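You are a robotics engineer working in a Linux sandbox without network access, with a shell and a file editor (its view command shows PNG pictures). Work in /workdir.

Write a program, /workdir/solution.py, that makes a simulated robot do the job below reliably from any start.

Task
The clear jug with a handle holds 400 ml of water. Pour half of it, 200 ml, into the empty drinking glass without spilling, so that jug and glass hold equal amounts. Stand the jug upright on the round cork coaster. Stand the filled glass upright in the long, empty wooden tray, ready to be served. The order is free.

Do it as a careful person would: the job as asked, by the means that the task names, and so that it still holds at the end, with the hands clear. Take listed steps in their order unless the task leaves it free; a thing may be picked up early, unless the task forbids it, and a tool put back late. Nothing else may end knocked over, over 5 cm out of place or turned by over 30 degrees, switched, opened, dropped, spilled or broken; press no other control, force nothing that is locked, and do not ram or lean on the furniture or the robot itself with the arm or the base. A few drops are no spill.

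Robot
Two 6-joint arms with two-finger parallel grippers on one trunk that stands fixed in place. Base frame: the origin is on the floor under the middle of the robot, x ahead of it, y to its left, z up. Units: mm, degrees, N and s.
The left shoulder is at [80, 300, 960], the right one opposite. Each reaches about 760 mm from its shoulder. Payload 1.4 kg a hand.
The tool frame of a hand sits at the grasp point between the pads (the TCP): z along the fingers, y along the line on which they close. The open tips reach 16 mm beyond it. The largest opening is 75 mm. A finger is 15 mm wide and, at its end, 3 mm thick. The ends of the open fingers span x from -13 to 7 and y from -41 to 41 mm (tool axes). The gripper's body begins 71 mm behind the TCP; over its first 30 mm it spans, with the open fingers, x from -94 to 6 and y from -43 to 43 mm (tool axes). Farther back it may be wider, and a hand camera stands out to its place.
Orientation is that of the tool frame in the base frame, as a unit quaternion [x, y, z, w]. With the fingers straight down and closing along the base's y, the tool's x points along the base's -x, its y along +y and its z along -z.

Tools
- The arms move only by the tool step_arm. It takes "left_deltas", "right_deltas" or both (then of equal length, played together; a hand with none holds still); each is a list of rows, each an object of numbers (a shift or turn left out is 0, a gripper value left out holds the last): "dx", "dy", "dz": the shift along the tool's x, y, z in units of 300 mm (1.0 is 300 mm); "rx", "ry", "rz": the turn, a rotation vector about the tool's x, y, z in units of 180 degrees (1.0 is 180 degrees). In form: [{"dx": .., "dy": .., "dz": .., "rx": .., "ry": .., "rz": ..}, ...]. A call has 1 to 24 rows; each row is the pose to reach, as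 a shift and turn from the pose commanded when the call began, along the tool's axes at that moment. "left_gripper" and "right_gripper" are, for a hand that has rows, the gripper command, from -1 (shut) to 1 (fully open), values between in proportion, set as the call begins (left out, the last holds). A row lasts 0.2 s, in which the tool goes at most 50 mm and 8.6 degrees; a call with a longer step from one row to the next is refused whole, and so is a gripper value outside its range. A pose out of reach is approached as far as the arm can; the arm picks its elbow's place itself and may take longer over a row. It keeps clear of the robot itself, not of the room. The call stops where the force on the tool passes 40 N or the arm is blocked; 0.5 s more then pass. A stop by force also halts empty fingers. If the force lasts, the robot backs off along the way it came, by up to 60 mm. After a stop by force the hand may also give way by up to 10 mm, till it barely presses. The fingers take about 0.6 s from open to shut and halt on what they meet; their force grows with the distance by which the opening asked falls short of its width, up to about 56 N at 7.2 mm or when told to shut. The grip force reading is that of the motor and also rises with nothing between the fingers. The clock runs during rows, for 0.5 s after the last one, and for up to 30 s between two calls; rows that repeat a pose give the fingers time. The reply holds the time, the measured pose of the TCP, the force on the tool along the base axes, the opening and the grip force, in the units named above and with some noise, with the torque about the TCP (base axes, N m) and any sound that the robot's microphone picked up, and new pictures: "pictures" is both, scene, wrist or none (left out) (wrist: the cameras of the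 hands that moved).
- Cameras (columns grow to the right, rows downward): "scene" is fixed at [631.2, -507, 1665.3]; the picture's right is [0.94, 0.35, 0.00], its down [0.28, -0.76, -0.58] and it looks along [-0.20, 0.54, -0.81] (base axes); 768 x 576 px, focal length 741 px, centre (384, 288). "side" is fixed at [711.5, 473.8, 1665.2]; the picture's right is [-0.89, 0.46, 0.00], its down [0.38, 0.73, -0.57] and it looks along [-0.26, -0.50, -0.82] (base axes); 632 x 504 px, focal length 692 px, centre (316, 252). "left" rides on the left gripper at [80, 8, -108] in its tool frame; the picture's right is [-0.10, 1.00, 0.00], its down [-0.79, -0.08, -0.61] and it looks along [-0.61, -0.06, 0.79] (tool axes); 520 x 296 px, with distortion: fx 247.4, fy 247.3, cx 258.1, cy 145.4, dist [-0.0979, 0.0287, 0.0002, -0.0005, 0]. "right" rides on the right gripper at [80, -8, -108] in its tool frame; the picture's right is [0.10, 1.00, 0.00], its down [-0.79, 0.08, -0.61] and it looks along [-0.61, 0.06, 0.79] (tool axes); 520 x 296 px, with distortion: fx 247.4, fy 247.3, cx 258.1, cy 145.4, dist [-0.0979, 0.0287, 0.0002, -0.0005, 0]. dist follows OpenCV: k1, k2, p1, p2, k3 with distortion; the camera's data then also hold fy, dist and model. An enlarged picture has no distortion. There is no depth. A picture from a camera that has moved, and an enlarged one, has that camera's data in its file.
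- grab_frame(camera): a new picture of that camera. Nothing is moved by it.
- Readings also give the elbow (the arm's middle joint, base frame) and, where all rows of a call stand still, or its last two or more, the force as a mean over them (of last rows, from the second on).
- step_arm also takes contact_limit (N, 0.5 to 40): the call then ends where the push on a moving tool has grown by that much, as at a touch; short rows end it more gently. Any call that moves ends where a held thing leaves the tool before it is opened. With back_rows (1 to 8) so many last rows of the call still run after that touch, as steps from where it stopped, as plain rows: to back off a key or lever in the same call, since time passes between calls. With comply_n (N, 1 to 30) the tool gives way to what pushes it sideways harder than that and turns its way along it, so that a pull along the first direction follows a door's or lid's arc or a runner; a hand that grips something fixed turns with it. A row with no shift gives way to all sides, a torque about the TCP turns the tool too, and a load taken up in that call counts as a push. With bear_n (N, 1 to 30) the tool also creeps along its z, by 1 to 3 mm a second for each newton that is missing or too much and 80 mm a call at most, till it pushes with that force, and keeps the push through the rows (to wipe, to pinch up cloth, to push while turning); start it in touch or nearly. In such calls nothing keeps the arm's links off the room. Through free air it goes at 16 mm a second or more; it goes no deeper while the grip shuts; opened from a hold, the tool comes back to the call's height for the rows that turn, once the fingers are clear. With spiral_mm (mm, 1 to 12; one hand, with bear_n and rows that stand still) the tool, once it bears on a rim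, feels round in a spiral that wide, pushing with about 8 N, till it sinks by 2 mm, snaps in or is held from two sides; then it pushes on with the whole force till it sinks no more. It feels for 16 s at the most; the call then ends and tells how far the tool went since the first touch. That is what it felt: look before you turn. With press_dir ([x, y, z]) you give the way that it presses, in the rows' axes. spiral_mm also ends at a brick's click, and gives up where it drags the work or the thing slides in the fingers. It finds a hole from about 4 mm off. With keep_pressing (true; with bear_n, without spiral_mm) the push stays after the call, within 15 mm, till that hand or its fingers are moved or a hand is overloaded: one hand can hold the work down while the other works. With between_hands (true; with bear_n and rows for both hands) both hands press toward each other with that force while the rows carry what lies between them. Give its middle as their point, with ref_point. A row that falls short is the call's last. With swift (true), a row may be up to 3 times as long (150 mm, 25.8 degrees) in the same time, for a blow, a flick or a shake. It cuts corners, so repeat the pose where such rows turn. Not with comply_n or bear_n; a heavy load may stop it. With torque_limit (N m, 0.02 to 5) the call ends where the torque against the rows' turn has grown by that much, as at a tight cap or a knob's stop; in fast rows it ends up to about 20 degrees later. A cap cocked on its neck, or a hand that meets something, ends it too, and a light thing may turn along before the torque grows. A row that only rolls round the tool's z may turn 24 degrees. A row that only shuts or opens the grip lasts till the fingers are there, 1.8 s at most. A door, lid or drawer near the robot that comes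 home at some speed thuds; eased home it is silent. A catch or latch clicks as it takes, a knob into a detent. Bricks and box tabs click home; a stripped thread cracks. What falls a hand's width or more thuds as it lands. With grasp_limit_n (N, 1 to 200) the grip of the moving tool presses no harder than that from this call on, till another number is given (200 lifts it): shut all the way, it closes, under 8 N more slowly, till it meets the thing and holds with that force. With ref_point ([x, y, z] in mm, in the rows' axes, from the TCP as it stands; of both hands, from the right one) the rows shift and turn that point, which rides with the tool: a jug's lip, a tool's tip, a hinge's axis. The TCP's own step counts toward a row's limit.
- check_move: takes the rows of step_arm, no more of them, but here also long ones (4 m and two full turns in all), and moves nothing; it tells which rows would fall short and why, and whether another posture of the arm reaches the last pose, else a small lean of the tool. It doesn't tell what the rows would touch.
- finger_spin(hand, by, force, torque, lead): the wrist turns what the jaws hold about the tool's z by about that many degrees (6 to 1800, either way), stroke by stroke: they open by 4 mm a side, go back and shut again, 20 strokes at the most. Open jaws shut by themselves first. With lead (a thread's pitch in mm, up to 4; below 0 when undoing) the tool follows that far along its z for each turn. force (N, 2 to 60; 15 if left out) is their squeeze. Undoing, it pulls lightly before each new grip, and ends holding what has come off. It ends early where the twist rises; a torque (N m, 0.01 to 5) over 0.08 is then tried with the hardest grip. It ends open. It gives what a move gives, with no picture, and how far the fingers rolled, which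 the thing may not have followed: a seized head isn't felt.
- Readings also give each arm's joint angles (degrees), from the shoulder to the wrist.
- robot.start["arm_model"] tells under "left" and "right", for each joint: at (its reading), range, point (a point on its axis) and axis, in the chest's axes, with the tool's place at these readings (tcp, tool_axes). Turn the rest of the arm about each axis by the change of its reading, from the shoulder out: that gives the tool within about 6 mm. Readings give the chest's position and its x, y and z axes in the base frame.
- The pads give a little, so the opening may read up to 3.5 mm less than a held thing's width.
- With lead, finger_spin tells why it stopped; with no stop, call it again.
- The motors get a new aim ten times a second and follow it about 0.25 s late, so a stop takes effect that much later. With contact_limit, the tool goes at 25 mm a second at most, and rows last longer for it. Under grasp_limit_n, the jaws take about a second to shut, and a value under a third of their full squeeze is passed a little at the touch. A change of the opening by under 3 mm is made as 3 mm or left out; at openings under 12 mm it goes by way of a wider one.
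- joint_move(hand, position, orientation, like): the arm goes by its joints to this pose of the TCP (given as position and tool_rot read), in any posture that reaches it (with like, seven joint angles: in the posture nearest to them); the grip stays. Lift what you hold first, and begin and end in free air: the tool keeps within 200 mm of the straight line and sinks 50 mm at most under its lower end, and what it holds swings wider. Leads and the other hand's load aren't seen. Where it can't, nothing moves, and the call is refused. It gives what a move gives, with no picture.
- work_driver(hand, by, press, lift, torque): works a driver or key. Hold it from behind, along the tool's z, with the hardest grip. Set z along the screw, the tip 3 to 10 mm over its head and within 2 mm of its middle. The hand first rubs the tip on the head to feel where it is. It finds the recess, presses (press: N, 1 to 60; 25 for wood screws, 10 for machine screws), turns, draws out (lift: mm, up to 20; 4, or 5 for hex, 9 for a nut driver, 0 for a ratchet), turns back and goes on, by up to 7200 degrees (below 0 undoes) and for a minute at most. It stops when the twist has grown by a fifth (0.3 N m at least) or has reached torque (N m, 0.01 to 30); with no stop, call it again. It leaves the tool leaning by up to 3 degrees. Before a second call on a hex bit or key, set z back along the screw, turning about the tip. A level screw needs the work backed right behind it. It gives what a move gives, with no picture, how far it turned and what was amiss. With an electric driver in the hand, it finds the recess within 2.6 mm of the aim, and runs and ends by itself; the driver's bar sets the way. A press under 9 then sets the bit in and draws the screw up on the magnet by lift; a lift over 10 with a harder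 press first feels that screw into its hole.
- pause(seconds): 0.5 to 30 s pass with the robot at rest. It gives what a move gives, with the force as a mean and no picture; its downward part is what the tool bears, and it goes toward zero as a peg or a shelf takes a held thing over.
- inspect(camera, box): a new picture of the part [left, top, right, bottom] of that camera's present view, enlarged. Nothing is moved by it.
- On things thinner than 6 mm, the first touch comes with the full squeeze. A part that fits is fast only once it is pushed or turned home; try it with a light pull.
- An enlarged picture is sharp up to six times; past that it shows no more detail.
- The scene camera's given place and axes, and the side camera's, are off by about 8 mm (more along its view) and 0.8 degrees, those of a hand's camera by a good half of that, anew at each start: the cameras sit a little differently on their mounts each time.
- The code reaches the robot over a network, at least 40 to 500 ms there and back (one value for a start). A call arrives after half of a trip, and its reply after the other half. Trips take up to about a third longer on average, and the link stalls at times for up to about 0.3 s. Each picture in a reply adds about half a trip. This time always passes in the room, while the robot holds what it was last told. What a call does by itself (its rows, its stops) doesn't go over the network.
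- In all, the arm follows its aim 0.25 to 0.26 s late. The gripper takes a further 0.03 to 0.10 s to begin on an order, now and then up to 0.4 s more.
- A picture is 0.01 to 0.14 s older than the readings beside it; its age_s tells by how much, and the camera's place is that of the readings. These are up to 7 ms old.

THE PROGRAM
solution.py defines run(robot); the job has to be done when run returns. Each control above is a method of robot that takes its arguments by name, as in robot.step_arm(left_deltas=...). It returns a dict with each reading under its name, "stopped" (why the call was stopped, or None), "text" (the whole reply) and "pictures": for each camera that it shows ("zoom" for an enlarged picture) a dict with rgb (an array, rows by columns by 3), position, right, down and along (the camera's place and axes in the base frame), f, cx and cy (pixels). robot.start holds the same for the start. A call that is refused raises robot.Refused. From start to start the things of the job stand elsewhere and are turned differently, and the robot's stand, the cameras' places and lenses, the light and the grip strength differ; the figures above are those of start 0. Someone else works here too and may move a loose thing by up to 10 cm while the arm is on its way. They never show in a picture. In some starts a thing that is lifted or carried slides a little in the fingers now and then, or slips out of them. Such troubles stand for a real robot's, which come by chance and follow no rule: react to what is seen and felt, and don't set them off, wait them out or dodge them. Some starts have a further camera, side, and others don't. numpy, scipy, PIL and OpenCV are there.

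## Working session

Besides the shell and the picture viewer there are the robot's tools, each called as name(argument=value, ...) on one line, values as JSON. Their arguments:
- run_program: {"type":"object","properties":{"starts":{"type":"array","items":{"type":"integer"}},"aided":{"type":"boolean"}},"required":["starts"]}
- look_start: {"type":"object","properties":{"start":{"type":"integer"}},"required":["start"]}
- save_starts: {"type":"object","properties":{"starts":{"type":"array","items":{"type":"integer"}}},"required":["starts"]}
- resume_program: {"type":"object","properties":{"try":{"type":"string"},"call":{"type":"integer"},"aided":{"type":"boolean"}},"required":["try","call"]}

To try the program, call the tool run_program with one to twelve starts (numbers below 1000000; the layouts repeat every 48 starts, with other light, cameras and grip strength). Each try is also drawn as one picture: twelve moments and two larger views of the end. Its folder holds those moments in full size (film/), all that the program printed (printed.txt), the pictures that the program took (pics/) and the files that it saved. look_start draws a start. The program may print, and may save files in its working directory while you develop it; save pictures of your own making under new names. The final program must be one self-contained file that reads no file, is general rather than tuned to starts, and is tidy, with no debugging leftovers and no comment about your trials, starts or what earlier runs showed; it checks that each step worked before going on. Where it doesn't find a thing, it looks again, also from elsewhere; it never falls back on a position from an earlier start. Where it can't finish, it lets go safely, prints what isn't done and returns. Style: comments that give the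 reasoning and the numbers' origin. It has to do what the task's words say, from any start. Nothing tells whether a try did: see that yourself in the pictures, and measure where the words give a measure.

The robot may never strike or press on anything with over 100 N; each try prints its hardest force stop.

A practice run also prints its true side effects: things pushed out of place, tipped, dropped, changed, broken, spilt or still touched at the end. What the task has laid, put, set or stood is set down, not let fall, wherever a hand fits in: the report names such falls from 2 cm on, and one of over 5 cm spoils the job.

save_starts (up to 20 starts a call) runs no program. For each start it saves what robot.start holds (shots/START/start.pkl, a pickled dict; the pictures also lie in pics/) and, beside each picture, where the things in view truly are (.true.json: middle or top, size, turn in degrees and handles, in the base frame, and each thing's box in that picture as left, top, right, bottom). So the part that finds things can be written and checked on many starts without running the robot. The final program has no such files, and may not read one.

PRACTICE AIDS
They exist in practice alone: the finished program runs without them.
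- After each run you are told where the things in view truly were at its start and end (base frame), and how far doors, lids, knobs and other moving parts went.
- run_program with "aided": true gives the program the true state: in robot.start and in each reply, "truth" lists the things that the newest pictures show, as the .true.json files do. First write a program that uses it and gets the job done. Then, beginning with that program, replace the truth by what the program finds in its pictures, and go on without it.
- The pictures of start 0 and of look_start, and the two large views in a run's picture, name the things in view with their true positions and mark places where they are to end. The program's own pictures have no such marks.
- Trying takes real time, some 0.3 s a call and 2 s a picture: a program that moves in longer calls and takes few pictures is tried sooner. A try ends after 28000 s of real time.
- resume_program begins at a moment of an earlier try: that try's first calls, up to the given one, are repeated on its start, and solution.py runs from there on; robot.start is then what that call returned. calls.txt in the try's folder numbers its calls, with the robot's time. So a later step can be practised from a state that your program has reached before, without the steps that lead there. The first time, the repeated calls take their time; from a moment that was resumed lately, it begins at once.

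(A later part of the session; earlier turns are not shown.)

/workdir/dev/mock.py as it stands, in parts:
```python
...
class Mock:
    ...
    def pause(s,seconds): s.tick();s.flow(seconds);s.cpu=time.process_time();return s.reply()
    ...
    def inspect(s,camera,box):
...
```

```bash
cd /workdir; cat src/c_plan.py
```

```text
# ---------------------------------------------------------------- planning

# The sizes of things and furniture are measured off the pictures.
# What the hands keep clear of, as upright blocks with round corners in each thing's own frame:
# middle along x, half length, half width, corner radius, height. The jug's handle is on its +x side.
BLOCKS = {"jug": [(0, 0, 0, 47, 168), (50, 27, 0, 10, 158), (-40, 0, 0, 14, 168)],
          "glass": [(0, 0, 0, 40, 92)], "coaster": [(0, 0, 0, 50, 6)], "tray": [(0, 125, 65, 0, 40)]}
# The furniture, as least and greatest corners, wide enough for wherever the robot stands at the desk.
FURNITURE = np.array([[[-900, -900, 0], [1200, 900, DESK]],
                      [[-70, -445, 0], [172, 445, 858]],  # the robot's trunk, its mast and its shoulders
                      [[-90, -45, 0], [0, 45, 1700]],
                      [[10, -350, 0], [110, -250, 1070]],
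                      [[10, 250, 0], [110, 350, 1070]],
                      [[620, 165, 0], [1200, 900, 775]],  # keyboard and mouse
                      [[520, 195, 1085], [1200, 600, 1500]],  # the shade of the desk lamp, and its arm
                      [[620, -200, 1150], [1200, 460, 1500]]])


def ring(radius, z, count=12):
    angle = np.arange(count) * 2 * np.pi / count
    return np.c_[radius * np.cos(angle), radius * np.sin(angle), np.full(count, z)]


LIP = np.array([-50.0, 0, 167])  # the tip of the jug's spout
# Points on the vessels' outsides, ring by ring from the foot up.
HULLS = {"jug": np.vstack([ring(44, 0), ring(46, 45), ring(42, 95), ring(38, 166), LIP, [85, 0, 110], [70, 0, 70]]),
         "glass": np.vstack([ring(37, 0), ring(40, 92)])}
WEIGHS_AT = {"jug": np.array([3, 0, 55, 1]), "glass": np.array([0, 0, 36, 1])}  # with water in them

# The square-on grip on the handle: one finger through the loop, the bar between the pads.
# Pouring is then a roll of the wrist. A steeper hand jams under the handle's arch, and a
# flatter one brings the hand's camera down on the desk.
HANDLE_GRIP = shift(80.5, 0, 100) @ pointing(90, 15) @ shift(0, 0, 6)

MOST_SAG = 70.0  # an arm that its load bends further than this sways, and comes to rest poorly
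READY = 25.0  # a tilt at which the jug doesn't run over even if it slides in the fingers
POURING_TILTS = np.array([READY, 38, 50, 62, 72, 84])  # by its shape, the jug is half empty at 76 degrees
GOOD = 12.0  # room, in mm or degrees, that covers the arms' own errors
# Vessels are carried low and slowly, so that one that slips out lands on its feet and doesn't slop over.
LIFT = {"jug": 26.0, "glass": 14.0}  # the jug passes over the coaster; the glass is filled nearer to its rim
OVER_BOOK = 28.0  # off the straight way, a notebook of 15 mm may lie on the desk
OVER_TRAY = 60.0  # the tray's wall is 40 mm high


def comfort(room):
    """The score of so much room: steep until it is enough, gentle from there on."""
    return 3 * np.minimum(room, GOOD) + 0.3 * np.minimum(room, 2 * GOOD)


def rim_grip(name, heading, pitch, side):
    """A pinch of the wall at the rim, in the vessel's frame: both are wider than the jaws open.

    The glass is pinched shallowly, so that the finger inside stays above the water.
    """
    radius, height = {"jug": (37, 154), "glass": (38, 87)}[name]
    return turn("z", heading) @ shift(0, side * radius, height) @ pointing(0, pitch)


def pouring(glass, heading, tilt, floor, slant):
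    """The jug on its way to pour toward a heading: it tips as it nears the glass.

    From 50 degrees on, well before water comes, the lip stays 11 mm short of the glass's middle,
    which leaves room for the arc of the stream, and 20 mm over its rim, unless the jug's foot
    would then be lower than floor. slant turns the jug about its lip.
    """
    short = 11 + 1.45 * np.maximum(50 - tilt, 0)
    angle = np.radians(tilt)
    height = np.maximum(glass[2, 3] + 112, floor + 167 * np.cos(angle) - 9 * np.sin(angle))
    return (standing(glass[0, 3], glass[1, 3], heading + 180, 0) @ shift(short, 0, height)
            @ turn("y", -tilt) @ slant @ shift(*-LIP))


def looking(arm, point, heading, pitch, back, up, aside):
    """Hand poses that put the hand's camera so far back from a point and over it, looking some degrees aside."""
    return (standing(point[0], point[1], heading, point[2]) @ shift(-back, 0, up) @ pointing(aside, pitch)
            @ shift(-80, -8 * arm.sign, 108))


def heading_of(vessel):
    """The yaw of a vessel that may be tipped toward its spout."""
    return bearing(vessel[..., :3, 1]) - 90


def carrying(start, ends, swing, bulge, lift, lean, count):
    """A vessel's poses from start to over ends, on a bowed line, turning by swing and coming to this lean.

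    Its foot keeps at least lift over the desk.
    """
    share = np.linspace(0, 1, count)
    way = ends[..., :3, 3] - start[:3, 3]
    swing, bulge, lift = (np.asarray(value)[..., None] for value in (swing, bulge, lift + lean[2, 3]))
    aside = bulge * np.sin(np.pi * share) / np.hypot(way[..., :1], way[..., 1:2]).clip(50)
    height = DESK + lift + (start[2, 3] - DESK - lift).clip(0) * (1 - share)
    tilts = np.outer(1 - share, rotation_of(turn("z", -heading_of(start)) @ start)) + np.outer(share, rotation_of(lean))
    return standing(start[0, 3] + share * way[..., :1] - aside * way[..., 1:2],
                    start[1, 3] + share * way[..., 1:2] + aside * way[..., :1],
                    heading_of(start) + swing * share, height) @ rotated(tilts)


class Hold:
    """A way to hold a vessel. grip is the hand's pose, as it is read, in the vessel's frame."""

    def __init__(self, arm, name, mass, grip, home, by_handle=False):
        self.arm, self.name, self.mass, self.home, self.by_handle = arm, name, mass, home, by_handle
        self.grip = self.planned = grip

    @property
    def pose(self):
        return self.arm.pose @ inverse(self.grip)

    def outside(self, hand):
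        """Where the fingers are clear of the vessel: back out of the handle, or up off the rim."""
        return hand @ shift(0, 0, -60) if self.by_handle else shift(0, 0, 48) @ hand

    def leans(self):
        """Rotation vectors by which the vessel may be left leaning, from none to all that it has swivelled.

        The hand can't always make up for a swivel between the pads: the desk may be in its way.
        """
        hanging = self.planned @ inverse(self.grip)
        axis = self.grip[:3, 1] * [1, 1, 0]
        swivel = rotation_of(turn("z", -heading_of(hanging)) @ hanging) @ axis / (axis @ axis)
        return np.outer([0, 0.25, 0.5, 0.75, 1], swivel * axis)

    def slants(self):
        """Turns by which the jug may be off square while it pours, to spare the wrist, and their sizes.

        A sideways lean does little but turn the stream. With a twist about the jug's axis the spout, which
        juts out, still is the lowest point of the rim.
        """
        lean, twist = choices(self.leans()[::2, 0], (0, 5, 10))
        return turn("x", lean) @ turn("z", twist), abs(lean) + twist


class Planner:
    """Rates candidate moves by the least room they leave, and picks among them.

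    Room comes first. The small weights in the scores settle ties in favour of the plainer move.
    """

    def __init__(self, arms, places, shown):
        self.arms, self.places, self.shown = arms, places, shown

    def gap(self, points, radii, skip):
        """Least distance from balls to the things on the desk."""
        gap = np.full(points.shape[:-2], np.inf)
        for name, place in self.places.items():
            if name not in skip:
                local = moved(inverse(place), points)
                for middle, length, width, corner, height in BLOCKS[name]:
                    out = np.hypot((abs(local[..., 0] - middle) - length).clip(0),
                                   (abs(local[..., 1]) - width).clip(0)) - corner
                    up = local[..., 2] - height
                    distance = np.where((out > 0) & (up > 0), np.hypot(out, up), np.maximum(out, up))
                    gap = np.minimum(gap, (distance - radii).min(-1))
        return gap

    def room(self, arm, joints, skip=(), others=None):
        """Room of a hand at these joints: to the joints' ends, the furniture, the things, the other arm.

        The robot cuts moves short that bring its arms near each other, so they stay 25 mm apart.
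        """
        balls = arm.balls(joints)
        if others is None:
            others = next(other.balls(other.aim) for other in self.arms if other is not arm)
        others = others.reshape(-1, 3)
        squares = (balls ** 2).sum(-1)[..., None] + (others ** 2).sum(-1) - 2 * balls @ others.T
        apart = np.sqrt(squares.clip(0)) - Arm.RADII[:, None] - np.resize(Arm.RADII, len(others))
        boxes = [(np.linalg.norm(balls - balls.clip(*box), axis=-1) - Arm.RADII).min(-1) for box in FURNITURE]
        return least(arm.margin(joints), *boxes, self.gap(balls, Arm.RADII, skip), apart.min((-1, -2)) - 25)

    def loaded(self, hold, poses, most_sag=MOST_SAG, skip=()):
        """The same for a hand that holds a vessel at these poses, with its sag and its own room."""
        arm, joints = hold.arm, hold.arm.joints(poses @ hold.grip)
        load = hold.mass, (inverse(hold.grip) @ WEIGHS_AT[hold.name])[..., :3]
        return least(self.room(arm, joints, (hold.name,)), arm.margin(joints + arm.sag(joints, *load)),
                     most_sag - arm.droop(joints, *load),
                     self.gap(moved(poses, HULLS[hold.name]), 0, (hold.name, "coaster", *skip)))

    def standing_room(self, hold, poses):
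        """Room for taking a vessel that stands at these poses, or for leaving it there."""
        outside = self.room(hold.arm, hold.arm.joints(hold.outside(poses @ hold.grip)), (hold.name,))
        return least(outside + 4, self.loaded(hold, poses, skip=["tray"] * (hold.name == "glass")))

    def cleared(self, name, poses):
        """Poses of the glass, raised by a steep ramp to pass over the tray's wall from 16 mm before it."""
        if name != "glass":
            return poses
        local = abs(moved(inverse(self.places["tray"]), poses[..., None, :3, 3])[..., 0, :2])
        away = np.linalg.norm((local - [125, 65]).clip(0), axis=-1) - 37
        return shift(0, 0, (DESK + OVER_TRAY - 4 * (away - 16).clip(0) - poses[..., 2, 3]).clip(0)) @ poses

    def landing(self, hold, start, spots, costs, liking=None, lean=np.zeros(3)):
        """Where to stand a held vessel, and the way to over there. Gives a score, the room, the end, the way.

        liking(ends) adds to the score of end poses.
        """
        most_swing = 210 if hold.name == "jug" else 100  # the jug's handle may have to come right round
        spot, swing = choices(np.arange(len(spots)), np.arange(-most_swing, most_swing + 1, 10))
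        # A leaning vessel comes down on the edge of its foot, and rocks flat as the fingers open.
        lean = shift(0, 0, HULLS[hold.name][0, 0] * np.sin(np.radians(np.linalg.norm(lean)))) @ rotated(lean)
        ends = standing(spots[spot, 0], spots[spot, 1], heading_of(start) + swing, spots[spot, 2]) @ lean
        lifts = LIFT[hold.name] + 16 * hold.by_handle + np.array([0, 26, 60])
        hovers = self.cleared(hold.name, shift(0, 0, DESK + lifts[0] - spots[spot, 2]) @ ends)
        room = np.minimum(self.standing_room(hold, ends), self.loaded(hold, hovers))
        score = comfort(room) - costs[spot] - 0.01 * abs(swing) + (liking(ends) if liking else 0)
        end, bulge, lift = choices(np.argsort(-score)[:24], (0, -70, 70), lifts)
        lift = np.maximum(lift, OVER_BOOK * (bulge != 0))
        ways = self.cleared(hold.name, carrying(start, ends[end], swing[end], bulge, lift, lean, 41))
        way = self.loaded(hold, ways[:, 4::2], MOST_SAG + 20).min(-1)  # in passing, more sag does no harm
        score = (score[end] + comfort(np.minimum(room[end], way)) - comfort(room[end])
                 - 0.03 * abs(bulge) - 0.1 * (lift - lifts[0]))
        best = score.argmax()
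        return score[best], min(room[end[best]], way[best]), ends[end[best]], ways[best]

    def delivery(self, hold, liking):
        """The room, the end and the way for bringing a held vessel to its goal, or else back to where it stood."""
        spots, costs = self.goals(hold)
        spots, costs = np.vstack([spots, hold.home[:3, 3]]), np.r_[costs, 62]
        start, plans = hold.arm.target @ inverse(hold.grip), []
        for lean in hold.leans():
            score, room, end, way = self.landing(hold, start, spots, costs, liking, lean)
            plans.append((score - 1.5 * np.linalg.norm(lean), room, end, np.vstack([between(start, way[0], 5), way])))
            if room > GOOD and score > 0:
                break
        _, room, end, way = max(plans, key=lambda plan: plan[0])
        if room < -10:
            raise Trouble(f"there is no room to stand the {hold.name}")
        return room, end, way

    def goals(self, hold):
        """The spots where a vessel is to stand, and what each costs."""
        if hold.name == "jug":
            return moved(self.places["coaster"], [[0, 0, 6]]), np.zeros(1)
        # The tray's floor is 242 x 122 mm. Spots well clear of its walls are best, and of these
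        # the nearest, to which the glass goes the shortest way at the wall's height.
        along, across = choices(np.arange(-72, 73, 12), (-12, 0, 12))
        spots = moved(self.places["tray"], np.c_[along, across, 0 * along + 4])
        far = np.linalg.norm(spots - hold.home[:3, 3], axis=1)
        return spots, 0.04 * abs(along) + 0.3 * (abs(along) - 55).clip(0) + 0.8 * abs(across) + 0.1 * (far - far.min())

    def handle_liking(self, handle):
        """A score for poses of the jug: high where it can be taken by the handle, and rising toward there."""
        yaws = np.arange(0, 360, 5)
        room = self.standing_room(handle, standing(*self.places["coaster"][:2, 3], yaws, DESK + 6))

        def liking(ends):
            then = np.interp(heading_of(ends), yaws, room, period=360)
            left_to_turn = abs(wrapped(heading_of(ends) - yaws[room.argmax()]))
            return 8 * (then > GOOD) + 0.5 * then.clip(0, 1.5 * GOOD) - 0.05 * left_to_turn
        return liking

    def pinch(self, name, mass, arms, liking=None):
        """The best pinch at the rim for bringing a vessel to its goal."""
        place, plans = self.places[name], []
        # On the jug the pinch, 90 degrees round from the hand's heading, keeps 45 from spout and handle.
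        headings = np.r_[-45:46:15, 135:226:15] if name == "jug" else np.arange(-120, 121, 10) - heading_of(place)
        pitches = (35, 40, 45, 52, 60, 70, 80) if name == "jug" else (20, 23, 26, 30, 35, 42, 50)
        for arm in arms:
            for pitch, side in zip(*choices(pitches, (-1, 1))):
                grips = rim_grip(name, headings, pitch, side)
                start = self.cleared(name, standing(*place[:2, 3], heading_of(place), DESK + LIFT[name]))
                holds = Hold(arm, name, mass, grips, place)
                pick = np.minimum(self.standing_room(holds, place), self.loaded(holds, start) + 4)
                askew = abs(wrapped(heading_of(place) + headings - bearing(place[:3, 3] - arm.base)))
                for k in np.argsort(0.02 * askew - np.minimum(pick, 2 * GOOD))[:5 if name == "jug" else 1]:
                    if pick[k] > 0:
                        hold = Hold(arm, name, mass, grips[k], place)
                        score, room, end, _ = self.landing(hold, start, *self.goals(hold), liking)
                        score += comfort(min(pick[k], room)) - comfort(room)
                        score += 0.25 * min(pitch, 42) + 1.5 * min(pitch, pitches[2])  # steep fingers pinch deeper
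                        plans.append((score, min(pick[k], room), hold))
        _, room, hold = max(plans, key=lambda plan: plan[0], default=(0, 0, None))
        if room < 2:
            raise Trouble(f"there is no way to carry the {name} by its rim")
        return hold

    def pour(self, hold):
        """The heading to pour toward, the height that the jug's foot keeps, its slant, and the way there."""
        glass, start = self.places["glass"], hold.arm.target @ inverse(hold.grip)
        slants, sizes = hold.slants()
        heading, floor, slant = choices(np.arange(0, 360, 3), (DESK + 42, DESK + 68), np.arange(len(slants)))
        poses = pouring(glass, heading[:, None], POURING_TILTS, floor[:, None], slants[slant, None])
        room, cost = self.loaded(hold, poses).min(-1), 0.1 * floor + 0.6 * sizes[slant]
        usable = np.argsort(0.5 * cost - room)[:90]
        raised = shift(0, 0, (floor - moved(start, HULLS["jug"])[:, 2].min()).clip(0)) @ start
        ways = np.array([between(raised[k], poses[k, 0], 9) for k in usable])
        room = np.minimum(room[usable], self.loaded(hold, ways, np.inf).min(-1) + 4)
        score = np.minimum(room, 1.5 * GOOD) + 0.05 * room - cost[usable]
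        if room[score.argmax()] < -6:
            raise Trouble("there is no room to pour")
        k = usable[score.argmax()]
        way = np.vstack([between(start, raised[k], 5), between(raised[k], poses[k, 0])])
        return heading[k], floor[k], slants[slant[k]], way

    def stage(self, hold, way):
        """The first part of a held vessel's way: some 90 mm, up to a place where the arm may rest."""
        gone = np.r_[0, np.cumsum(distance(way[1:], way[:-1]))]
        halts = (gone > 90) & (gone < gone[-1] - 40) & (self.loaded(hold, way) > 0)
        return way[:halts.argmax() + 1] if halts.any() else way

    def pouring_slant(self, hold, heading, floor):
        """The least slant of the jug that leaves room for all of the pouring."""
        slants, sizes = hold.slants()
        room = self.loaded(hold, pouring(self.places["glass"], heading, POURING_TILTS, floor, slants[:, None])).min(-1)
        if room.max() < -8:
            raise Trouble("there is no room left to pour")
        return slants[(np.minimum(room, GOOD) - 0.3 * sizes).argmax()]

    def watch(self, arm, hold, jugs):
        """A pose from which this hand's camera sees the glass and, aslant, the jug at these poses."""
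        glass, heading = self.places["glass"], heading_of(jugs[-1])
        aslant, aside, pitch, back, up = choices(np.arange(-100, 101, 10), np.arange(-12, 13, 6), (35, 40, 45, 50),
                                                 (230, 265, 300, 340), (60, 85, 110))
        poses = looking(arm, glass[:3, 3] + [0, 0, 92], heading + aslant, pitch, back, up, aside)
        room = self.room(arm, arm.joints(poses), ("jug",), hold.arm.balls(hold.arm.joints(jugs @ hold.grip)))
        mouths, bodies = (moved(jugs, points).reshape(-1, 3) for points in (HULLS["jug"][36:49], HULLS["jug"][12:36:2]))
        score = (np.minimum(room, 1.5 * GOOD) + 60 * self.shown(arm, poses, moved(glass, HULLS["glass"]))
                 + 50 * self.shown(arm, poses, mouths) + 15 * self.shown(arm, poses, bodies)
                 - 0.15 * abs(abs(aslant) - 45) - 0.03 * back - 15 * abs(up / back - 0.33))
        return poses[score.argmax()]

    def viewpoint(self, arm, name, heading):
        """A pose, near this heading, from which the hand's camera looks down at all of a vessel."""
        place, height = self.places[name], HULLS[name][:, 2].max()
        round_by, tipped, back, up = choices(np.arange(-90, 91, 15), np.arange(-20, 11, 5), (-30, 0, 30, 70), (0, 30, 60))
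        poses = looking(arm, place[:3, 3], heading + round_by, 62 + tipped,
                        190 + 0.3 * height + back, 150 + 0.6 * height + up, 0)
        # Until a hand has looked, the fixed cameras' places may be 25 mm off, hence the wider room.
        room = np.minimum(self.room(arm, arm.joints(poses)), 2.5 * GOOD)
        score = (room + 40 * self.shown(arm, poses, moved(place, HULLS[name]))
                 - 0.1 * abs(round_by) - 0.2 * abs(tipped) - 0.05 * abs(back) - 0.05 * up)
        return poses[score.argmax()]

    def parking(self, arm, eyes):
        """A pose out to the side, in which the arm hides least of the desk from cameras at these places."""
        yaw, upper = choices((50, 75, 100, 125), (107, 80))
        joints = np.c_[arm.sign * yaw, upper, 0 * yaw + 100, upper - 45, 0 * yaw, 0 * yaw]
        frames = arm.frames(joints)
        balls = np.concatenate([arm.balls(joints), moved(frames[1], [[x, 0, 0] for x in (0, 90, 180)])], -2)
        x, y = choices(np.arange(280, 760, 40), np.arange(-280, 140, 40))
        cost = 0.0003 * yaw + 0.01 * (upper < 100) + (self.room(arm, joints) < GOOD)
        for eye in eyes:
            rays = np.c_[x, y, 0 * x + DESK + 40] - eye
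            rays /= np.linalg.norm(rays, axis=1, keepdims=True)
            along = (balls - eye) @ rays.T
            aside = ((balls - eye) ** 2).sum(-1, keepdims=True) - along.clip(0) ** 2
            cost += (aside < np.r_[Arm.RADII, 50, 50, 50][:, None] ** 2).any(-2).mean(-1)
        return frames[-1][cost.argmin()]

    def route(self, arm, pose):
        """The room and the joint angles to a pose through free air, arching over or drawing back from what is in the way."""
        share = np.linspace(0, 1, 41)[:, None]
        rise, back, hurry = choices((-16, -8, 0, 6, 12, 20, 30), (0, 8, 16, 26), (0, -1, 1))
        arch = np.minimum(1, 5 * np.minimum(share, 1 - share))
        routes = arm.aim + share * (arm.joints(pose) - arm.aim) + np.zeros((len(rise), 1, 1))
        routes[..., 1:4] += arch * np.c_[rise + back, 2 * back, -back][:, None]
        # The arm may swing round before it stretches, or after.
        routes[..., :1] += hurry[:, None, None] * share * (1 - share) * (routes[0, -1, 0] - routes[0, 0, 0])

        def lack(values, most):
            """Near its ends a route has no more room than they have; in between it should have this much."""
            wanted = least(most, values[0, 0] + 150 * share[:, 0], values[0, -1] + 150 * (1 - share[:, 0]))
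            return (wanted - values).clip(0).max(-1)

        # A hand may be 25 mm lower than it reads, so it should be well clear of the desk and what stands on it.
        room, balls = self.room(arm, routes), arm.balls(routes)
        gap = np.minimum(self.gap(balls, Arm.RADII, ()), (balls[..., 2] - Arm.RADII).min(-1) - DESK)
        cost = 2 * lack(room, GOOD) + 0.3 * lack(room, 3 * GOOD) + lack(gap, 5 * GOOD)
        best = (cost + 0.05 * abs(rise) + 0.1 * back + abs(hurry)).argmin()
        return room[best].min() - min(0, room[0, 0]), routes[best]
```

```bash
cd /workdir; ls runs/060_start39 runs/060_start39/film; cat runs/060_start39/printed.txt; cut -c1-260 runs/060_start39/calls.txt | head -90
```

```text
runs/060_start39:
calls.txt
film
film.png
pics
printed.txt
solution.py

runs/060_start39/film:
00_0s.png
01_25s.png
02_69s.png
03_92s.png
04_130s.png
05_162s.png
06_228s.png
07_283s.png
08_398s.png
09_493s.png
10_644s.png
11_711s.png
Trouble: the right arm stopped: stopped (right hand): the held thing left the tool; the commanded pose is now the measured one.
Trouble: the jug is not to be seen standing anywhere.
Trouble: the jug is not to be seen standing anywhere.
Trouble: the jug is not to be seen standing anywhere.
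Trouble: the jug is not to be seen standing anywhere.
Not done: the water is not shared; jug and glass are not seen to stand where they should.
1 2.1 s step_arm
2 4.4 s step_arm
3 7.2 s step_arm
4 8.2 s step_arm
5 11.1 s step_arm
6 12.1 s step_arm
7 12.4 s inspect
8 13.7 s inspect
9 19.2 s inspect
10 19.9 s inspect
11 20.8 s inspect
12 23.1 s inspect
13 25.0 s inspect
14 26.4 s inspect
15 27.1 s inspect
16 27.7 s inspect
17 35.2 s step_arm
18 35.5 s inspect
19 35.9 s inspect
20 36.6 s inspect
21 37.2 s inspect
22 39.1 s inspect
23 40.7 s inspect
24 45.0 s step_arm
25 48.2 s step_arm
26 49.6 s step_arm
27 49.9 s inspect
28 52.1 s step_arm
29 53.5 s step_arm
30 53.8 s inspect
31 54.5 s inspect
32 56.3 s inspect
33 57.0 s inspect
34 58.5 s inspect
35 61.6 s step_arm
36 63.0 s step_arm
37 64.5 s step_arm
38 65.9 s step_arm
39 69.5 s step_arm
40 71.0 s step_arm
41 71.3 s inspect
42 71.7 s inspect
43 72.5 s inspect
44 73.5 s inspect
45 74.8 s inspect
46 76.3 s joint_move
47 77.4 s joint_move
48 78.5 s joint_move
49 79.6 s joint_move
50 80.7 s joint_move
51 81.7 s joint_move
52 83.3 s pause
53 84.4 s joint_move
54 85.4 s joint_move
55 86.4 s joint_move
56 87.5 s joint_move
57 88.5 s joint_move
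58 89.6 s joint_move
59 91.2 s pause
60 92.2 s joint_move
61 93.8 s pause
62 94.1 s inspect
63 94.5 s inspect
64 95.3 s inspect
65 96.3 s inspect
66 97.6 s inspect
67 102.7 s step_arm
68 107.7 s step_arm
69 109.1 s step_arm
70 109.4 s inspect
71 109.9 s inspect
72 110.8 s inspect
73 111.4 s inspect
74 113.2 s inspect
75 116.0 s step_arm
76 117.6 s step_arm
77 119.2 s step_arm
78 120.8 s step_arm
79 122.2 s step_arm
80 124.5 s step_arm
81 125.9 s step_arm
82 127.5 s step_arm
83 129.9 s step_arm
84 131.3 s step_arm
85 135.0 s step_arm
86 136.2 s step_arm
87 136.5 s inspect
88 137.6 s inspect
89 139.8 s inspect
90 141.6 s inspect
```

View /workdir/runs/060_start39/film.png

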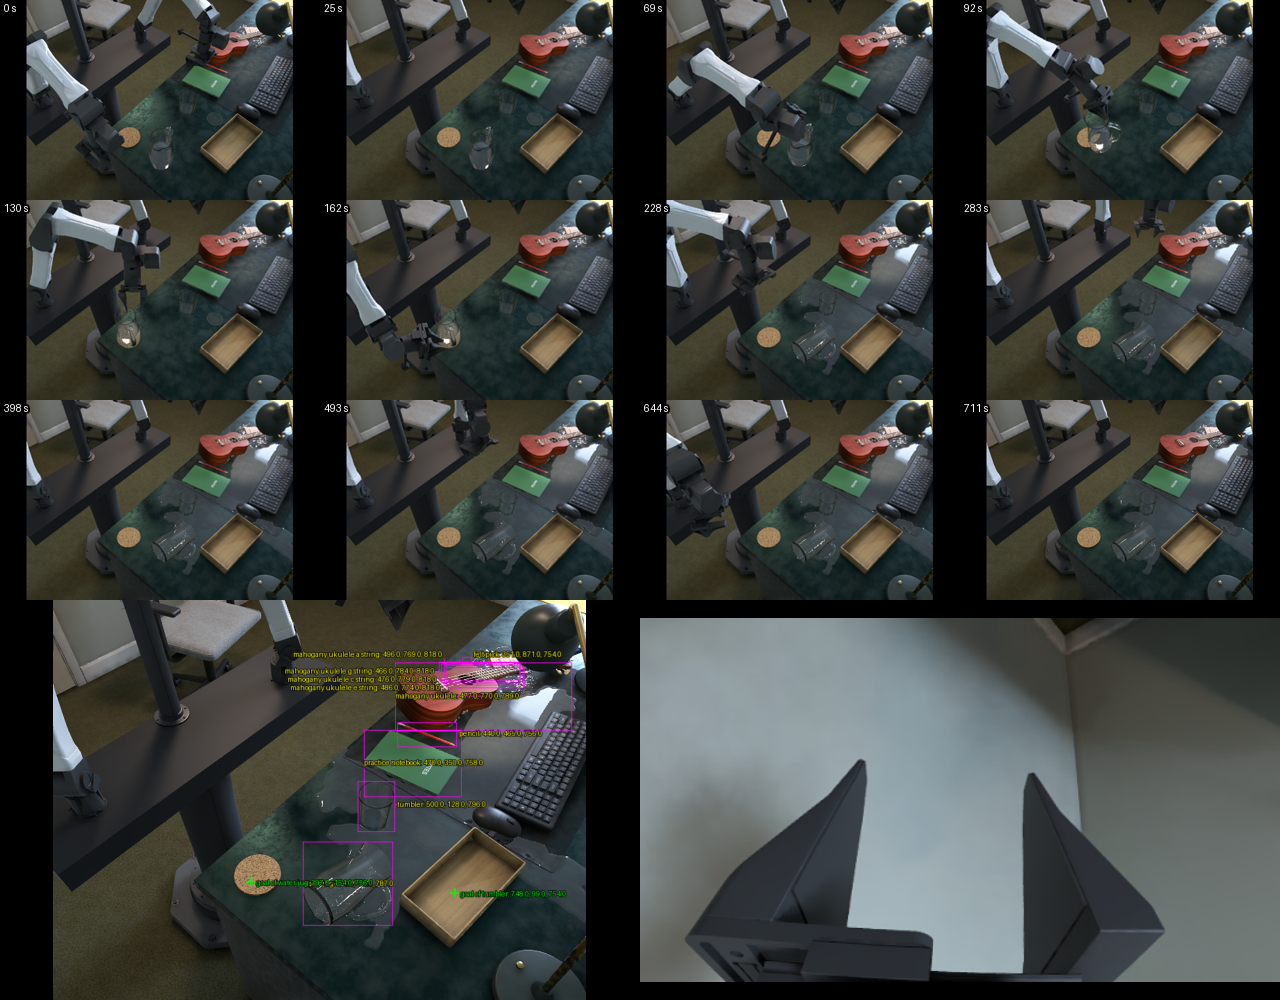

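```bash
cd /workdir; sed -n 90,125p runs/060_start39/calls.txt; ls runs/060_start39/pics | head -130 | tr '\n' ' '; cat dev/pics.py; cat dev/mocks.sh; cat dev/mk.sh
```

```text
90 141.6 s inspect
91 143.1 s inspect
92 144.5 s inspect
93 145.1 s inspect
94 145.7 s inspect
95 150.8 s step_arm
96 151.1 s inspect
97 151.6 s inspect
98 152.2 s inspect
99 152.8 s inspect
100 154.7 s inspect
101 156.5 s step_arm
102 160.8 s step_arm
103 162.2 s step_arm
104 162.5 s inspect
105 164.8 s step_arm
106 166.3 s step_arm
107 166.6 s inspect
108 168.8 s step_arm
109 170.2 s step_arm
110 170.5 s inspect
111 171.2 s inspect
112 171.8 s inspect
113 174.1 s inspect
114 177.5 s step_arm
115 179.0 s step_arm
116 180.2 s step_arm
117 181.6 s step_arm
118 184.4 s step_arm
119 185.8 s step_arm
120 186.1 s inspect
121 186.5 s inspect
122 187.5 s inspect
123 188.1 s inspect
124 190.1 s inspect
125 191.9 s joint_move
000_left.json 000_left.png 000_right.json 000_right.png 000_scene.json 000_scene.png 000_side.json 000_side.png 008_zoom.json 008_zoom.png 010_zoom.json 010_zoom.png 011_zoom.json 011_zoom.png 013_zoom.json 013_zoom.png 014_zoom.json 014_zoom.png 015_zoom.json 015_zoom.png 016_zoom.json 016_zoom.png 018_zoom.json 018_zoom.png 019_zoom.json 019_zoom.png 020_zoom.json 020_zoom.png 023_zoom.json 023_zoom.png 024_zoom.json 024_zoom.png 025_zoom.json 025_zoom.png 026_zoom.json 026_zoom.png 027_zoom.json 027_zoom.png 028_zoom.json 028_zoom.png 034_zoom.json 034_zoom.png 038_zoom.json 038_zoom.png 039_zoom.json 039_zoom.png 040_zoom.json 040_zoom.png 041_zoom.json 041_zoom.png 042_zoom.json 042_zoom.png 051_zoom.json 051_zoom.png 052_zoom.json 052_zoom.png 053_zoom.json 053_zoom.png 054_zoom.json 054_zoom.png 055_zoom.json 055_zoom.png 076_zoom.json 076_zoom.png 077_zoom.json 077_zoom.png 078_zoom.json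 078_zoom.png 079_zoom.json 079_zoom.png 080_zoom.json 080_zoom.png 087_zoom.json 087_zoom.png 088_zoom.json 088_zoom.png 089_zoom.json 089_zoom.png 090_zoom.json 090_zoom.png 091_zoom.json 091_zoom.png 107_zoom.json 107_zoom.png 108_zoom.json 108_zoom.png 110_zoom.json 110_zoom.png 111_zoom.json 111_zoom.png 112_zoom.json 112_zoom.png 113_zoom.json 113_zoom.png 114_zoom.json 114_zoom.png 116_zoom.json 116_zoom.png 118_zoom.json 118_zoom.png 119_zoom.json 119_zoom.png 120_zoom.json 120_zoom.png 121_zoom.json 121_zoom.png 123_zoom.json 123_zoom.png 128_zoom.json 128_zoom.png 131_zoom.json 131_zoom.png 134_zoom.json 134_zoom.png 135_zoom.json 135_zoom.png 137_zoom.json 137_zoom.png 138_zoom.json 138_zoom.png 146_zoom.json 146_zoom.png 147_zoom.json 147_zoom.png 148_zoom.json 148_zoom.png 149_zoom.json 149_zoom.png 150_zoom.json 150_zoom.png import sys,glob,cv2,numpy as np
d=sys.argv[1];ims=[];Z=dict(zip([l.split()[0] for l in open(d+'/calls.txt') if 'inspect' in l],sorted(glob.glob(d+'/pics/*_zoom.png'),key=lambda f:int(f.split('/')[-1].split('_')[0]))))
for n in sys.argv[2:]:
    f=Z[n] if n.isdigit() else glob.glob(f'{d}/film/{n[1:]}_*')[0]
    im=cv2.imread(f);s=min(480/im.shape[1],380/im.shape[0]);im=cv2.resize(im,None,fx=s,fy=s,interpolation=cv2.INTER_AREA);o=np.zeros((380,480,3),np.uint8);o[:im.shape[0],:im.shape[1]]=im;cv2.putText(o,n,(5,20),0,.6,(0,255,255),2);ims.append(o)
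while len(ims)%3 and len(ims)>3: ims.append(ims[0]*0)
cv2.imwrite('/workdir/view/p.png',np.vstack([np.hstack(ims[i:i+3]) for i in range(0,len(ims),3)]))
#!/bin/bash
cd /workdir; for e in "$@"; do (echo "$e: $(python dev/mock.py $e 2>&1 | tail -14 | sed 's/mock: //;s/released/rel/;s/height/h/' | tr '\n' '|' | tr -s ' ')") & if [ $(jobs -r | wc -l) -ge 2 ]; then wait -n; fi; done; wait
#!/bin/sh
cd /workdir; cat src/a_head.py src/b_arm.py src/c_plan.py src/d_sight.py src/e_job.py "$@" > solution.py; python -m py_compile solution.py && wc -l solution.py
```

```bash
cd /workdir; sed -n 125,150p runs/060_start39/calls.txt; python dev/pics.py runs/060_start39 110 120 121 122 123 124; ls runs/060_start39/pics | sed -n 131,170p | tr '\n' ' '; cat runs/060_start39/pics/148_zoom.json
```

```text
125 191.9 s joint_move
126 193.1 s joint_move
127 193.9 s joint_move
128 195.3 s pause
129 196.3 s joint_move
130 197.8 s step_arm
131 199.0 s step_arm
132 201.6 s step_arm
133 203.6 s step_arm
134 208.2 s step_arm
135 209.5 s step_arm
136 209.7 s inspect
137 210.3 s inspect
138 212.4 s inspect
139 213.2 s inspect
140 214.0 s inspect
141 216.2 s inspect
142 216.9 s inspect
143 217.6 s inspect
144 219.5 s inspect
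145 220.1 s inspect
146 220.8 s inspect
147 224.8 s step_arm
148 225.1 s inspect
149 226.8 s inspect
150 227.6 s inspect
164_zoom.json 164_zoom.png 165_zoom.json 165_zoom.png 166_zoom.json 166_zoom.png 167_zoom.json 167_zoom.png 168_zoom.json 168_zoom.png 169_zoom.json 169_zoom.png 171_zoom.json 171_zoom.png 172_zoom.json 172_zoom.png 173_zoom.json 173_zoom.png 174_zoom.json 174_zoom.png 175_zoom.json 175_zoom.png 177_zoom.json 177_zoom.png 178_zoom.json 178_zoom.png 179_zoom.json 179_zoom.png 180_zoom.json 180_zoom.png 182_zoom.json 182_zoom.png 183_zoom.json 183_zoom.png 184_zoom.json 184_zoom.png 185_zoom.json 185_zoom.png 186_zoom.json 186_zoom.png {"position": [828.4, -452.4, 1598.8], "right": [0.7752, 0.6317, 0.0], "down": [0.476, -0.5841, -0.6575], "along": [-0.4153, 0.5097, -0.7535], "f": 650.0, "cx": 384.0, "cy": 288.0, "age_s": 0.077}
```

View /workdir/view/p.png

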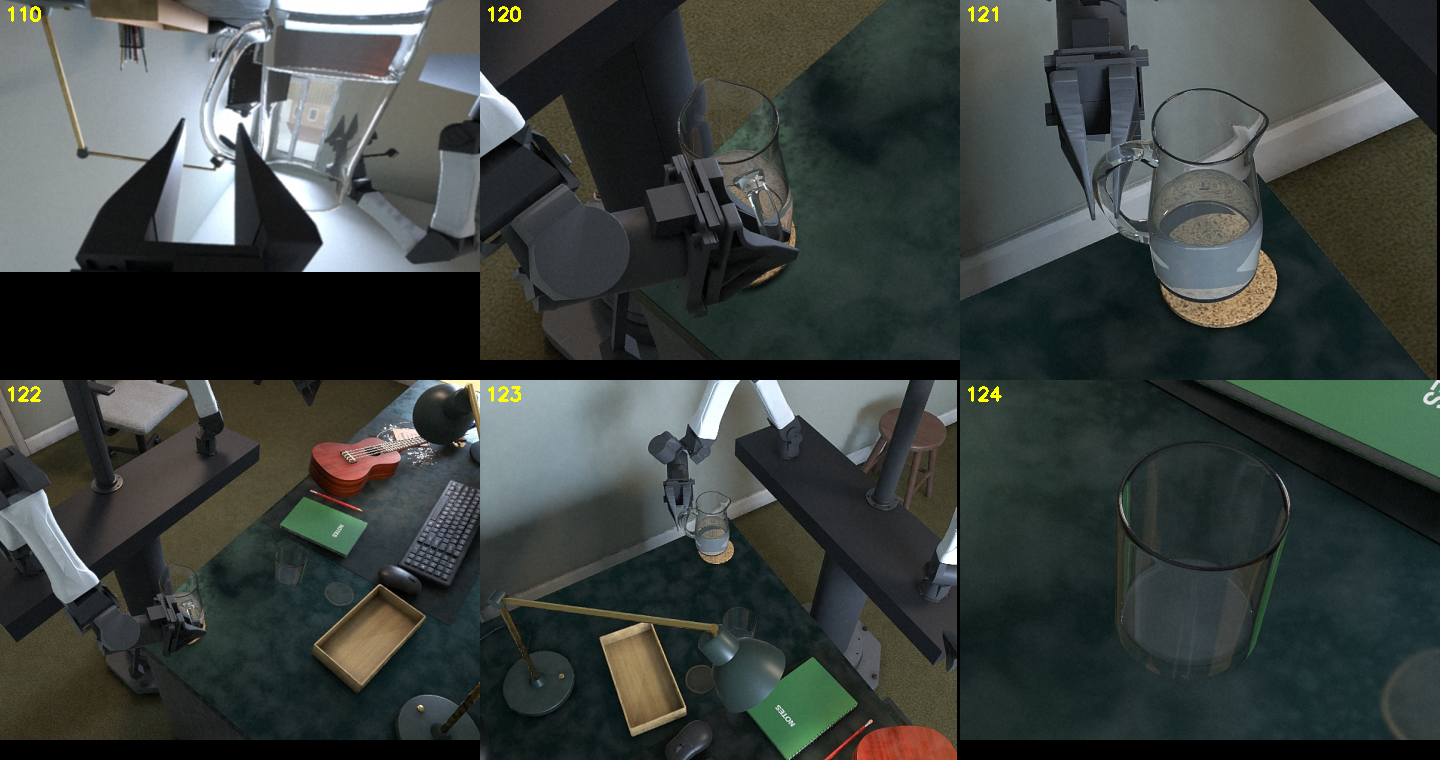

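```bash
cd /workdir; ls runs | wc -l; grep -l "left the tool" runs/*/printed.txt | wc -l; for f in $(grep -l "left the tool" runs/*/log.txt 2>/dev/null | tail -40); do n=$(grep -n "left the tool" $f | head -1 | cut -d: -f1); echo "$f: $(head -n $n $f | grep -i -E "take|hold" | tail -1 | cut -c1-140)"; done; cat dev/trace.py | head -80
```

```text
155
18
runs/031_start0/log.txt:  17  23.7 TAKE jug right pitch 52
runs/036_start12/log.txt:  23  24.2 TAKE jug right pitch 52
runs/045_start0/log.txt:  16  26.5 TAKE jug right pitch 52
runs/047_start13/log.txt: 230 312.3 TAKE glass left pitch 30
runs/047_start19/log.txt: 162 197.4 TAKE glass left pitch 35
runs/048_start13/log.txt: 233 303.1 TAKE glass left pitch 30
runs/048_start19/log.txt: 180 209.0 TAKE glass left pitch 35
runs/048_start29/log.txt:  16  28.3 TAKE jug right pitch 45
runs/052_start643996/log.txt:  14  19.6 TAKE jug right pitch 60
runs/055_start13/log.txt:  20  30.7 TAKE jug right pitch 45
runs/055_start183431/log.txt: 271 341.8 TAKE glass left pitch 42
runs/055_start252803/log.txt:  21  28.0 TAKE jug right pitch 45
runs/055_start720248/log.txt:  18  31.9 TAKE jug right pitch 45
runs/059_start183431/log.txt:  17  33.3 TAKE jug right pitch 45
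runs/059_start639240/log.txt:  19  30.8 TAKE jug right pitch 52


# ---- development tracing (not part of the final program)
import pickle as _pk
np.set_printoptions(precision=1,suppress=True,linewidth=200,legacy='1.25')
_N={'jug':'water jug','glass':'tumbler','coaster':'coaster','tray':'string tray'}
_S=dict(n=0,t=0,truth=[],cam='',pic=0);_fits=[];_f=open('log.txt','w')
def _log(*a): print('%3d %5.1f'%(_S['n'],_S['t']),*a,file=_f,flush=True)
class _Counted:
    def __init__(s,robot): s.robot=robot;s.start=robot.start;s.Refused=robot.Refused
    def __getattr__(s,k):
        def f(**kw):
            _S['n']+=1;r=getattr(s.robot,k)(**kw);_S['t']=r.get('clock',_S['t'])
            if k=='inspect': _S.update(truth=r.get('truth',[]),cam=kw['camera'],pic=_S['n'])
            for l in r['text'].split('\n'):
                if 'reach' in l or 'sound' in l or 'heard' in l: _log('!!',l[:200])
            if r['stopped']: _log('!! STOP',r['stopped'].split(';')[0].split('(the')[0][10:])
            return r
        return f
def _err(name,pose,truth):
    for t in truth:
        if t['name']==_N[name] and 'centre' in t:
            c=moved(pose,[{'jug':[18,0,84],'glass':[0,0,46],'coaster':[0,0,3],'tray':[0,0,20]}[name]])[0]
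            return 'err %s tilt %.0f/%s'%((c-t['centre']).round().astype(int),np.degrees(np.arccos(min(1,pose[2,2]))),t['tilt'])+(' yaw %.0f'%wrapped(heading_of(pose)-t['yaw']) if name=='jug' else '')
    return ''
def _wrap(cls,m,after=None,before=None):
    g=getattr(cls,m)
    def f(*a,**k):
        if before: before(*a,**k)
        r=g(*a,**k)
        if after: after(r,*a) if m!="follow" else after(r,*a[:2])
        return r
    setattr(cls,m,f)
_wrap(View,'__init__',lambda r,s,*a:s.__dict__.update(_n=_S['pic'],_truth=_S['truth'],_cam=_S['cam']))
def _fit(r,s,name,guess,aside,*a):
    _fits.append(dict(n=s._n,cam=s._cam,name=name,guess=guess,args=(aside,*a),pose=r[0],rating=r[1],camera=s.camera.copy(),truth=s._truth,free=np.packbits(s.free)))
    _log('    fit',s._n,s._cam,name,'%.2f'%r[1],'s%.1f'%s.scale(r[0][:3,3]),'from guess',(r[0]-guess)[:3,3].round().astype(int),_err(name,r[0],s._truth))
_wrap(View,'fit',_fit)
_wrap(Job,'track',lambda r,s,*a:_log('  track',*['%s %s %s %d'%(k,v,s.places[k][:2,3].round().astype(int) if k in s.places else '',len(s.eyes.seers(k))) for k,v in r.items()],'off',*[c.offset.round().astype(int) for c in s.eyes.cameras]))
_wrap(Eyes,'calibrate',lambda r,s,arm:_log('  mount',arm.side,s.mount_errors[arm][0],'%.2f'%s.mount_errors[arm][1]))
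_wrap(Job,'locate',lambda r,s,arm,name,g,d:_log('  locate',name,'%.2f'%r[2],(r[0]-g)[:3,3].round().astype(int),_err(name,r[0],_S['truth'])))
def _water(r,s,name,pose):
    z,c=r;c=c.copy();o=[]
    for _ in range(2): i=c.argmax();o.append('%.1f:%.2f (%.0f ml)'%(z[i],c[i],volume(name,z[i])));c[abs(z-z[i])<4]=-1
    _log('  water',name,*o,[t['tilt'] for t in s._truth if t['name']=='water jug'])
_wrap(View,'water',_water)
def _miss(r,s,J):
    F=standing(*s.glass[:2,3],s.heading+180)
    _log('  mouth lip',moved(inverse(F)@J,[LIP])[0].round(),'miss %.0f tilt %.1f/%.1f slant %s'%(r,np.degrees(np.arccos(J[2,2])),s.tilt,rotation_of(s.slant).round()),'slid',rotation_of(inverse(J)@s.arm.pose@inverse(s.hold.planned)).round())
_wrap(Pouring,'miss',_miss)
_wrap(Pouring,'strayed',lambda r,s:r and _log('STRAYED'))
_wrap(Pouring,'tip',lambda r,s,b,*k:_log('  tip %.1f'%b,'read %.1f'%np.degrees(np.arccos(s.hold.pose[2,2]))))
_wrap(Pouring,'run',None,lambda s,*a:_log('FILL',s.heading))
_wrap(Job,'review',lambda r,s:_log('  review',r,'foot',s.hold.pose[:3,3].round(),'tilt %.0f'%np.degrees(np.arccos(s.hold.pose[2,2])),'slid',rotation_of(s.hold.grip@inverse(s.hold.planned)).round()))
_wrap(Job,'take',lambda r,s,h,p:_log('took',h.arm.opening),lambda s,h,p:_log('TAKE',h.name,h.arm.side,'handle' if h.by_handle else 'pitch %.0f'%np.degrees(np.arcsin(-h.grip[2,2]))))
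_wrap(Planner,'delivery',lambda r,s,h,*a:_log('  landing room %.0f'%r[0],r[1][:3,3].round(),'lift %.0f lean %.0f'%(r[2][-1][2,3]-750,np.degrees(np.arccos(min(1,r[1][2,2]))))))
_wrap(Planner,'route',lambda r,s,arm,p:r[0]<6 and _log('  route room %.0f'%r[0]))
for _m in('clear','deliver','seek','lower'): _wrap(Job,_m,None,lambda s,*a,m=_m:_log(m.upper()))
_wrap(Job,'survey',lambda r,s:_log('SURVEYED off goal %.0f %.0f'%(s.off_goal('jug'),s.off_goal('glass')),'fills',np.round(s.fills),'poured %.0f'%s.poured))
_wrap(Job,'withdraw',None,lambda s:_log('WITHDRAW above aim %.0f'%(s.hold.arm.pose-s.hold.arm.target)[2,3],s.hold.pose[:3,3].round()))
_wrap(Arm,'relax',lambda r,s:_log('  relaxed',(s.pose-s.target)[:3,3].round()))
_wrap(View,'turned_held',lambda r,s,h:_log('WIDE',s._cam))
_wrap(Arm,'straight',lambda r,s,p:_S.get('low') and _log('    lag',(s.pose-s.target)[:3,3].round(1)))
_wrap(Job,'lower',None,lambda *a:_S.update(low=1));_wrap(Job,'withdraw',None,lambda *a:_S.update(low=0))
_wrap(Arm,'grip',None,lambda s,w:w==0 and _log('  closing at',(s.pose-s.target)[:3,3].round()))
_wrap(Arm,'swing',lambda r,s,o:_log('    swing %.0f'%np.linalg.norm((s.frames(o)[-1]-s.pose)[:3,3])))
_wrap(Trouble,'__init__',lambda r,s,*a:_log('TROUBLE',a[0][:60]))
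_run=run
def run(robot):
    try: _run(_Counted(robot))
    finally: _pk.dump(_fits,open('fits.pkl','wb'))
def _follow(r,s,path,**k):
    d=(s.pose-s.target)[:3,3]
    if np.linalg.norm(d)>14 or s.margin(s.order)<2: _log('    off aim',s.side,d.round(),'aim',s.aim.round(),'order',s.order.round())
_wrap(Arm,'follow',lambda r,s,path,**k:_follow(r,s,path))
```

```bash
cd /workdir; cat > solution.py <<'E'
def run(robot):
    print(robot.start["text"][:1200])
    for k in range(2):
        r = robot.inspect(camera="side", box=[130, 60, 430, 330])
        r = robot.inspect(camera="scene", box=[180, 230, 520, 520])
        r = robot.grab_frame(camera="right")
        r = robot.pause(seconds=1.0)
        print(r["text"][:700])
E
```

```text
(no output)
```

resume_program(try="060_start39", call=127, aided=true)

```text
start 39: the program ran to its end; ended at 200 s after 8 calls; force stops 0; side effects: water jug tipped; spilled 394 ml or g; water jug was dropped, not set down; something was spilt; picture: runs/061_start39/film.png
truly, at the start (base frame, mm): water jug middle [566.0, -125.0, 834.0], turned 103.0 degrees; tumbler middle [500.0, 128.0, 796.0], turned 117.0 degrees; coaster top [397.0, -154.0, 756.0], turned 70.0 degrees; string tray top [748.0, 99.0, 754.0], turned 82.0 degrees; practice notebook middle [470.0, 350.0, 758.0], turned -84.0 degrees; coaster middle [397.0, -154.0, 753.0], turned 70.0 degrees; pencil middle [440.0, 465.0, 756.0], turned 7.0 degrees; computer mouse middle [730.0, 295.0, 771.0], turned -80.0 degrees; mahogany ukulele middle [477.0, 770.0, 789.0], turned -26.0 degrees; desk lamp arm middle [677.0, 355.0, 1181.0], turned to 0.1 degrees (shut -25.0, open 30.0); string tray middle [748.0, 99.0, 770.0], turned 82.0 degrees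; desk pad middle [594.0, 654.0, 751.0], turned -90.0 degrees
truly, at the end (base frame, mm): water jug middle [590.0, -70.0, 787.0], turned -12.0 degrees; tumbler middle [500.0, 128.0, 796.0], turned 117.0 degrees; coaster top [397.0, -154.0, 756.0], turned 71.0 degrees; string tray top [748.0, 99.0, 754.0], turned 82.0 degrees; coaster middle [397.0, -154.0, 753.0], turned 71.0 degrees; pencil middle [440.0, 465.0, 756.0], turned 7.0 degrees; mahogany ukulele middle [477.0, 770.0, 789.0], turned -26.0 degrees; practice notebook middle [470.0, 350.0, 758.0], turned -84.0 degrees; mahogany ukulele g string middle [466.0, 784.0, 818.0], slid to 0.0 (shut 0.0, open 3.0); mahogany ukulele c string middle [476.0, 779.0, 818.0], slid to 0.0 (shut 0.0, open 3.0); mahogany ukulele e string middle [486.0, 774.0, 818.0], slid to 0.0 (shut 0.0, open 3.0); mahogany ukulele a string middle [496.0, 769.0, 818.0], slid to 0.0 (shut 0.0, open 3.0); string tray middle [748.0, 99.0, 770.0], turned 82.0 degrees; felt pick middle [351.0, 871.0, 754.0], turned -90.0 degrees
truly, parts that move: desk lamp arm turns from -25 (shut) to 30 (open) degrees: 0.1 at the start, 0.1 to 0.1 on the way, 0.1 at the end; mahogany ukulele g string slides from 0 (shut) to 3 (open) mm: 0 at the start, 0 to 0 on the way, 0 at the end; mahogany ukulele c string slides from 0 (shut) to 3 (open) mm: 0 at the start, 0 to 0 on the way, 0 at the end; mahogany ukulele e string slides from 0 (shut) to 3 (open) mm: 0 at the start, 0 to 0 on the way, 0 at the end; mahogany ukulele a string slides from 0 (shut) to 3 (open) mm: 0 at the start, 0 to 0 on the way, 0 at the end; desk lamp button slides from 0 (shut) to 3 (open) mm: -0 at the start, -0 to -0 on the way, -0 at the end
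clock: 193.9
left_position: [248.0, 525.1, 1021.0]
left_tool_rot: [-0.402, 0.864, 0.128, 0.274]
left_wrist_force: [0.5, 0.2, -0.1]
left_ft_torque: [-0.01, -0.01, -0.01]
left_opening: 75.1
left_gripper_force: 0.0
left_joint angles: [-50.2, -17.5, 0.0, 114.2, 48.1, 89.9, -0.3]
left_elbow: [22.1, 254.1, 1212.0]
right_position: [496.9, -161.2, 943.9]
right_tool_rot: [-0.364, 0.67, 0.215, 0.61]
right_wrist_force: [1.0, -0.1, -0.8]
right_ft_torque: [-0.05, 0.06, 0.01]
right_opening: 0.0
right_gripper_force: 41.3
right_joint angles: [4.7, 14.1, 0.0, 136.9, -48.2, 47.5, -17.9]
right_elbow: [144.0, -293.1, 1215.9]
chest position: [-0.1, -0.0, 960.0]
chest axes: [[1.0, 0.0, 0.0], [0.0, 1.0, 0.0], [0.0, 0.0, 1.0]]
stopped (right hand): the held thing left the tool; the commanded pose is now the measured one
clock: 197.1
left_position: [248.1, 525.1, 1021.1]
left_tool_rot: [-0.402, 0.864, 0.128, 0.274]
left_wrist_force: [0.6, 0.1, 0.2]
left_mean force: [0.21, -0.12, -0.18]
left_ft_torque: [0.03, -0.03, -0.03]
left_opening: 75.1
left_gripper_force: 0.0
left_joint angles: [-50.2, -17.5, 0.0, 114.2, 48.1, 89.9, -0.3]
left_elbow: [22.1, 254.1, 1212.0]
right_position: [496.8, -161.2, 943.9]
right_tool_rot: [-0.364, 0.67, 0.215, 0.61]
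right_wrist_force: [0.8, 0.6, -0.4]
right_mean force: [0.37, -0.04, 0.37]
right_ft_torque: [0.03, 0.03, 0.02]
right_opening: 0.0
right_gripper_force: 40.7
right_joint angles: [4.7, 14.1, 0.0, 136.9, -48.2, 47.5, -17.8]
right_elbow: [144.0, -293.1, 1215.9]
chest position:
clock: 200.3
left_position: [248.1, 525.1, 1021.1]
left_tool_rot: [-0.402, 0.864, 0.128, 0.274]
left_wrist_force: [-0.6, 0.0, 0.1]
left_mean force: [0.01, -0.02, -0.28]
left_ft_torque: [0.02, -0.01, -0.01]
left_opening: 75.1
left_gripper_force: 0.0
left_joint angles: [-50.2, -17.5, 0.0, 114.2, 48.1, 89.9, -0.3]
left_elbow: [22.1, 254.1, 1212.0]
right_position: [496.8, -161.2, 943.9]
right_tool_rot: [-0.364, 0.67, 0.215, 0.61]
right_wrist_force: [-0.1, -0.1, -0.3]
right_mean force: [0.36, 0.14, 0.22]
right_ft_torque: [-0.03, -0.01, -0.01]
right_opening: 0.0
right_gripper_force: 40.8
right_joint angles: [4.7, 14.1, 0.0, 137.0, -48.2, 47.5, -17.8]
right_elbow: [144.0, -293.1, 1215.9]
chest posi
```

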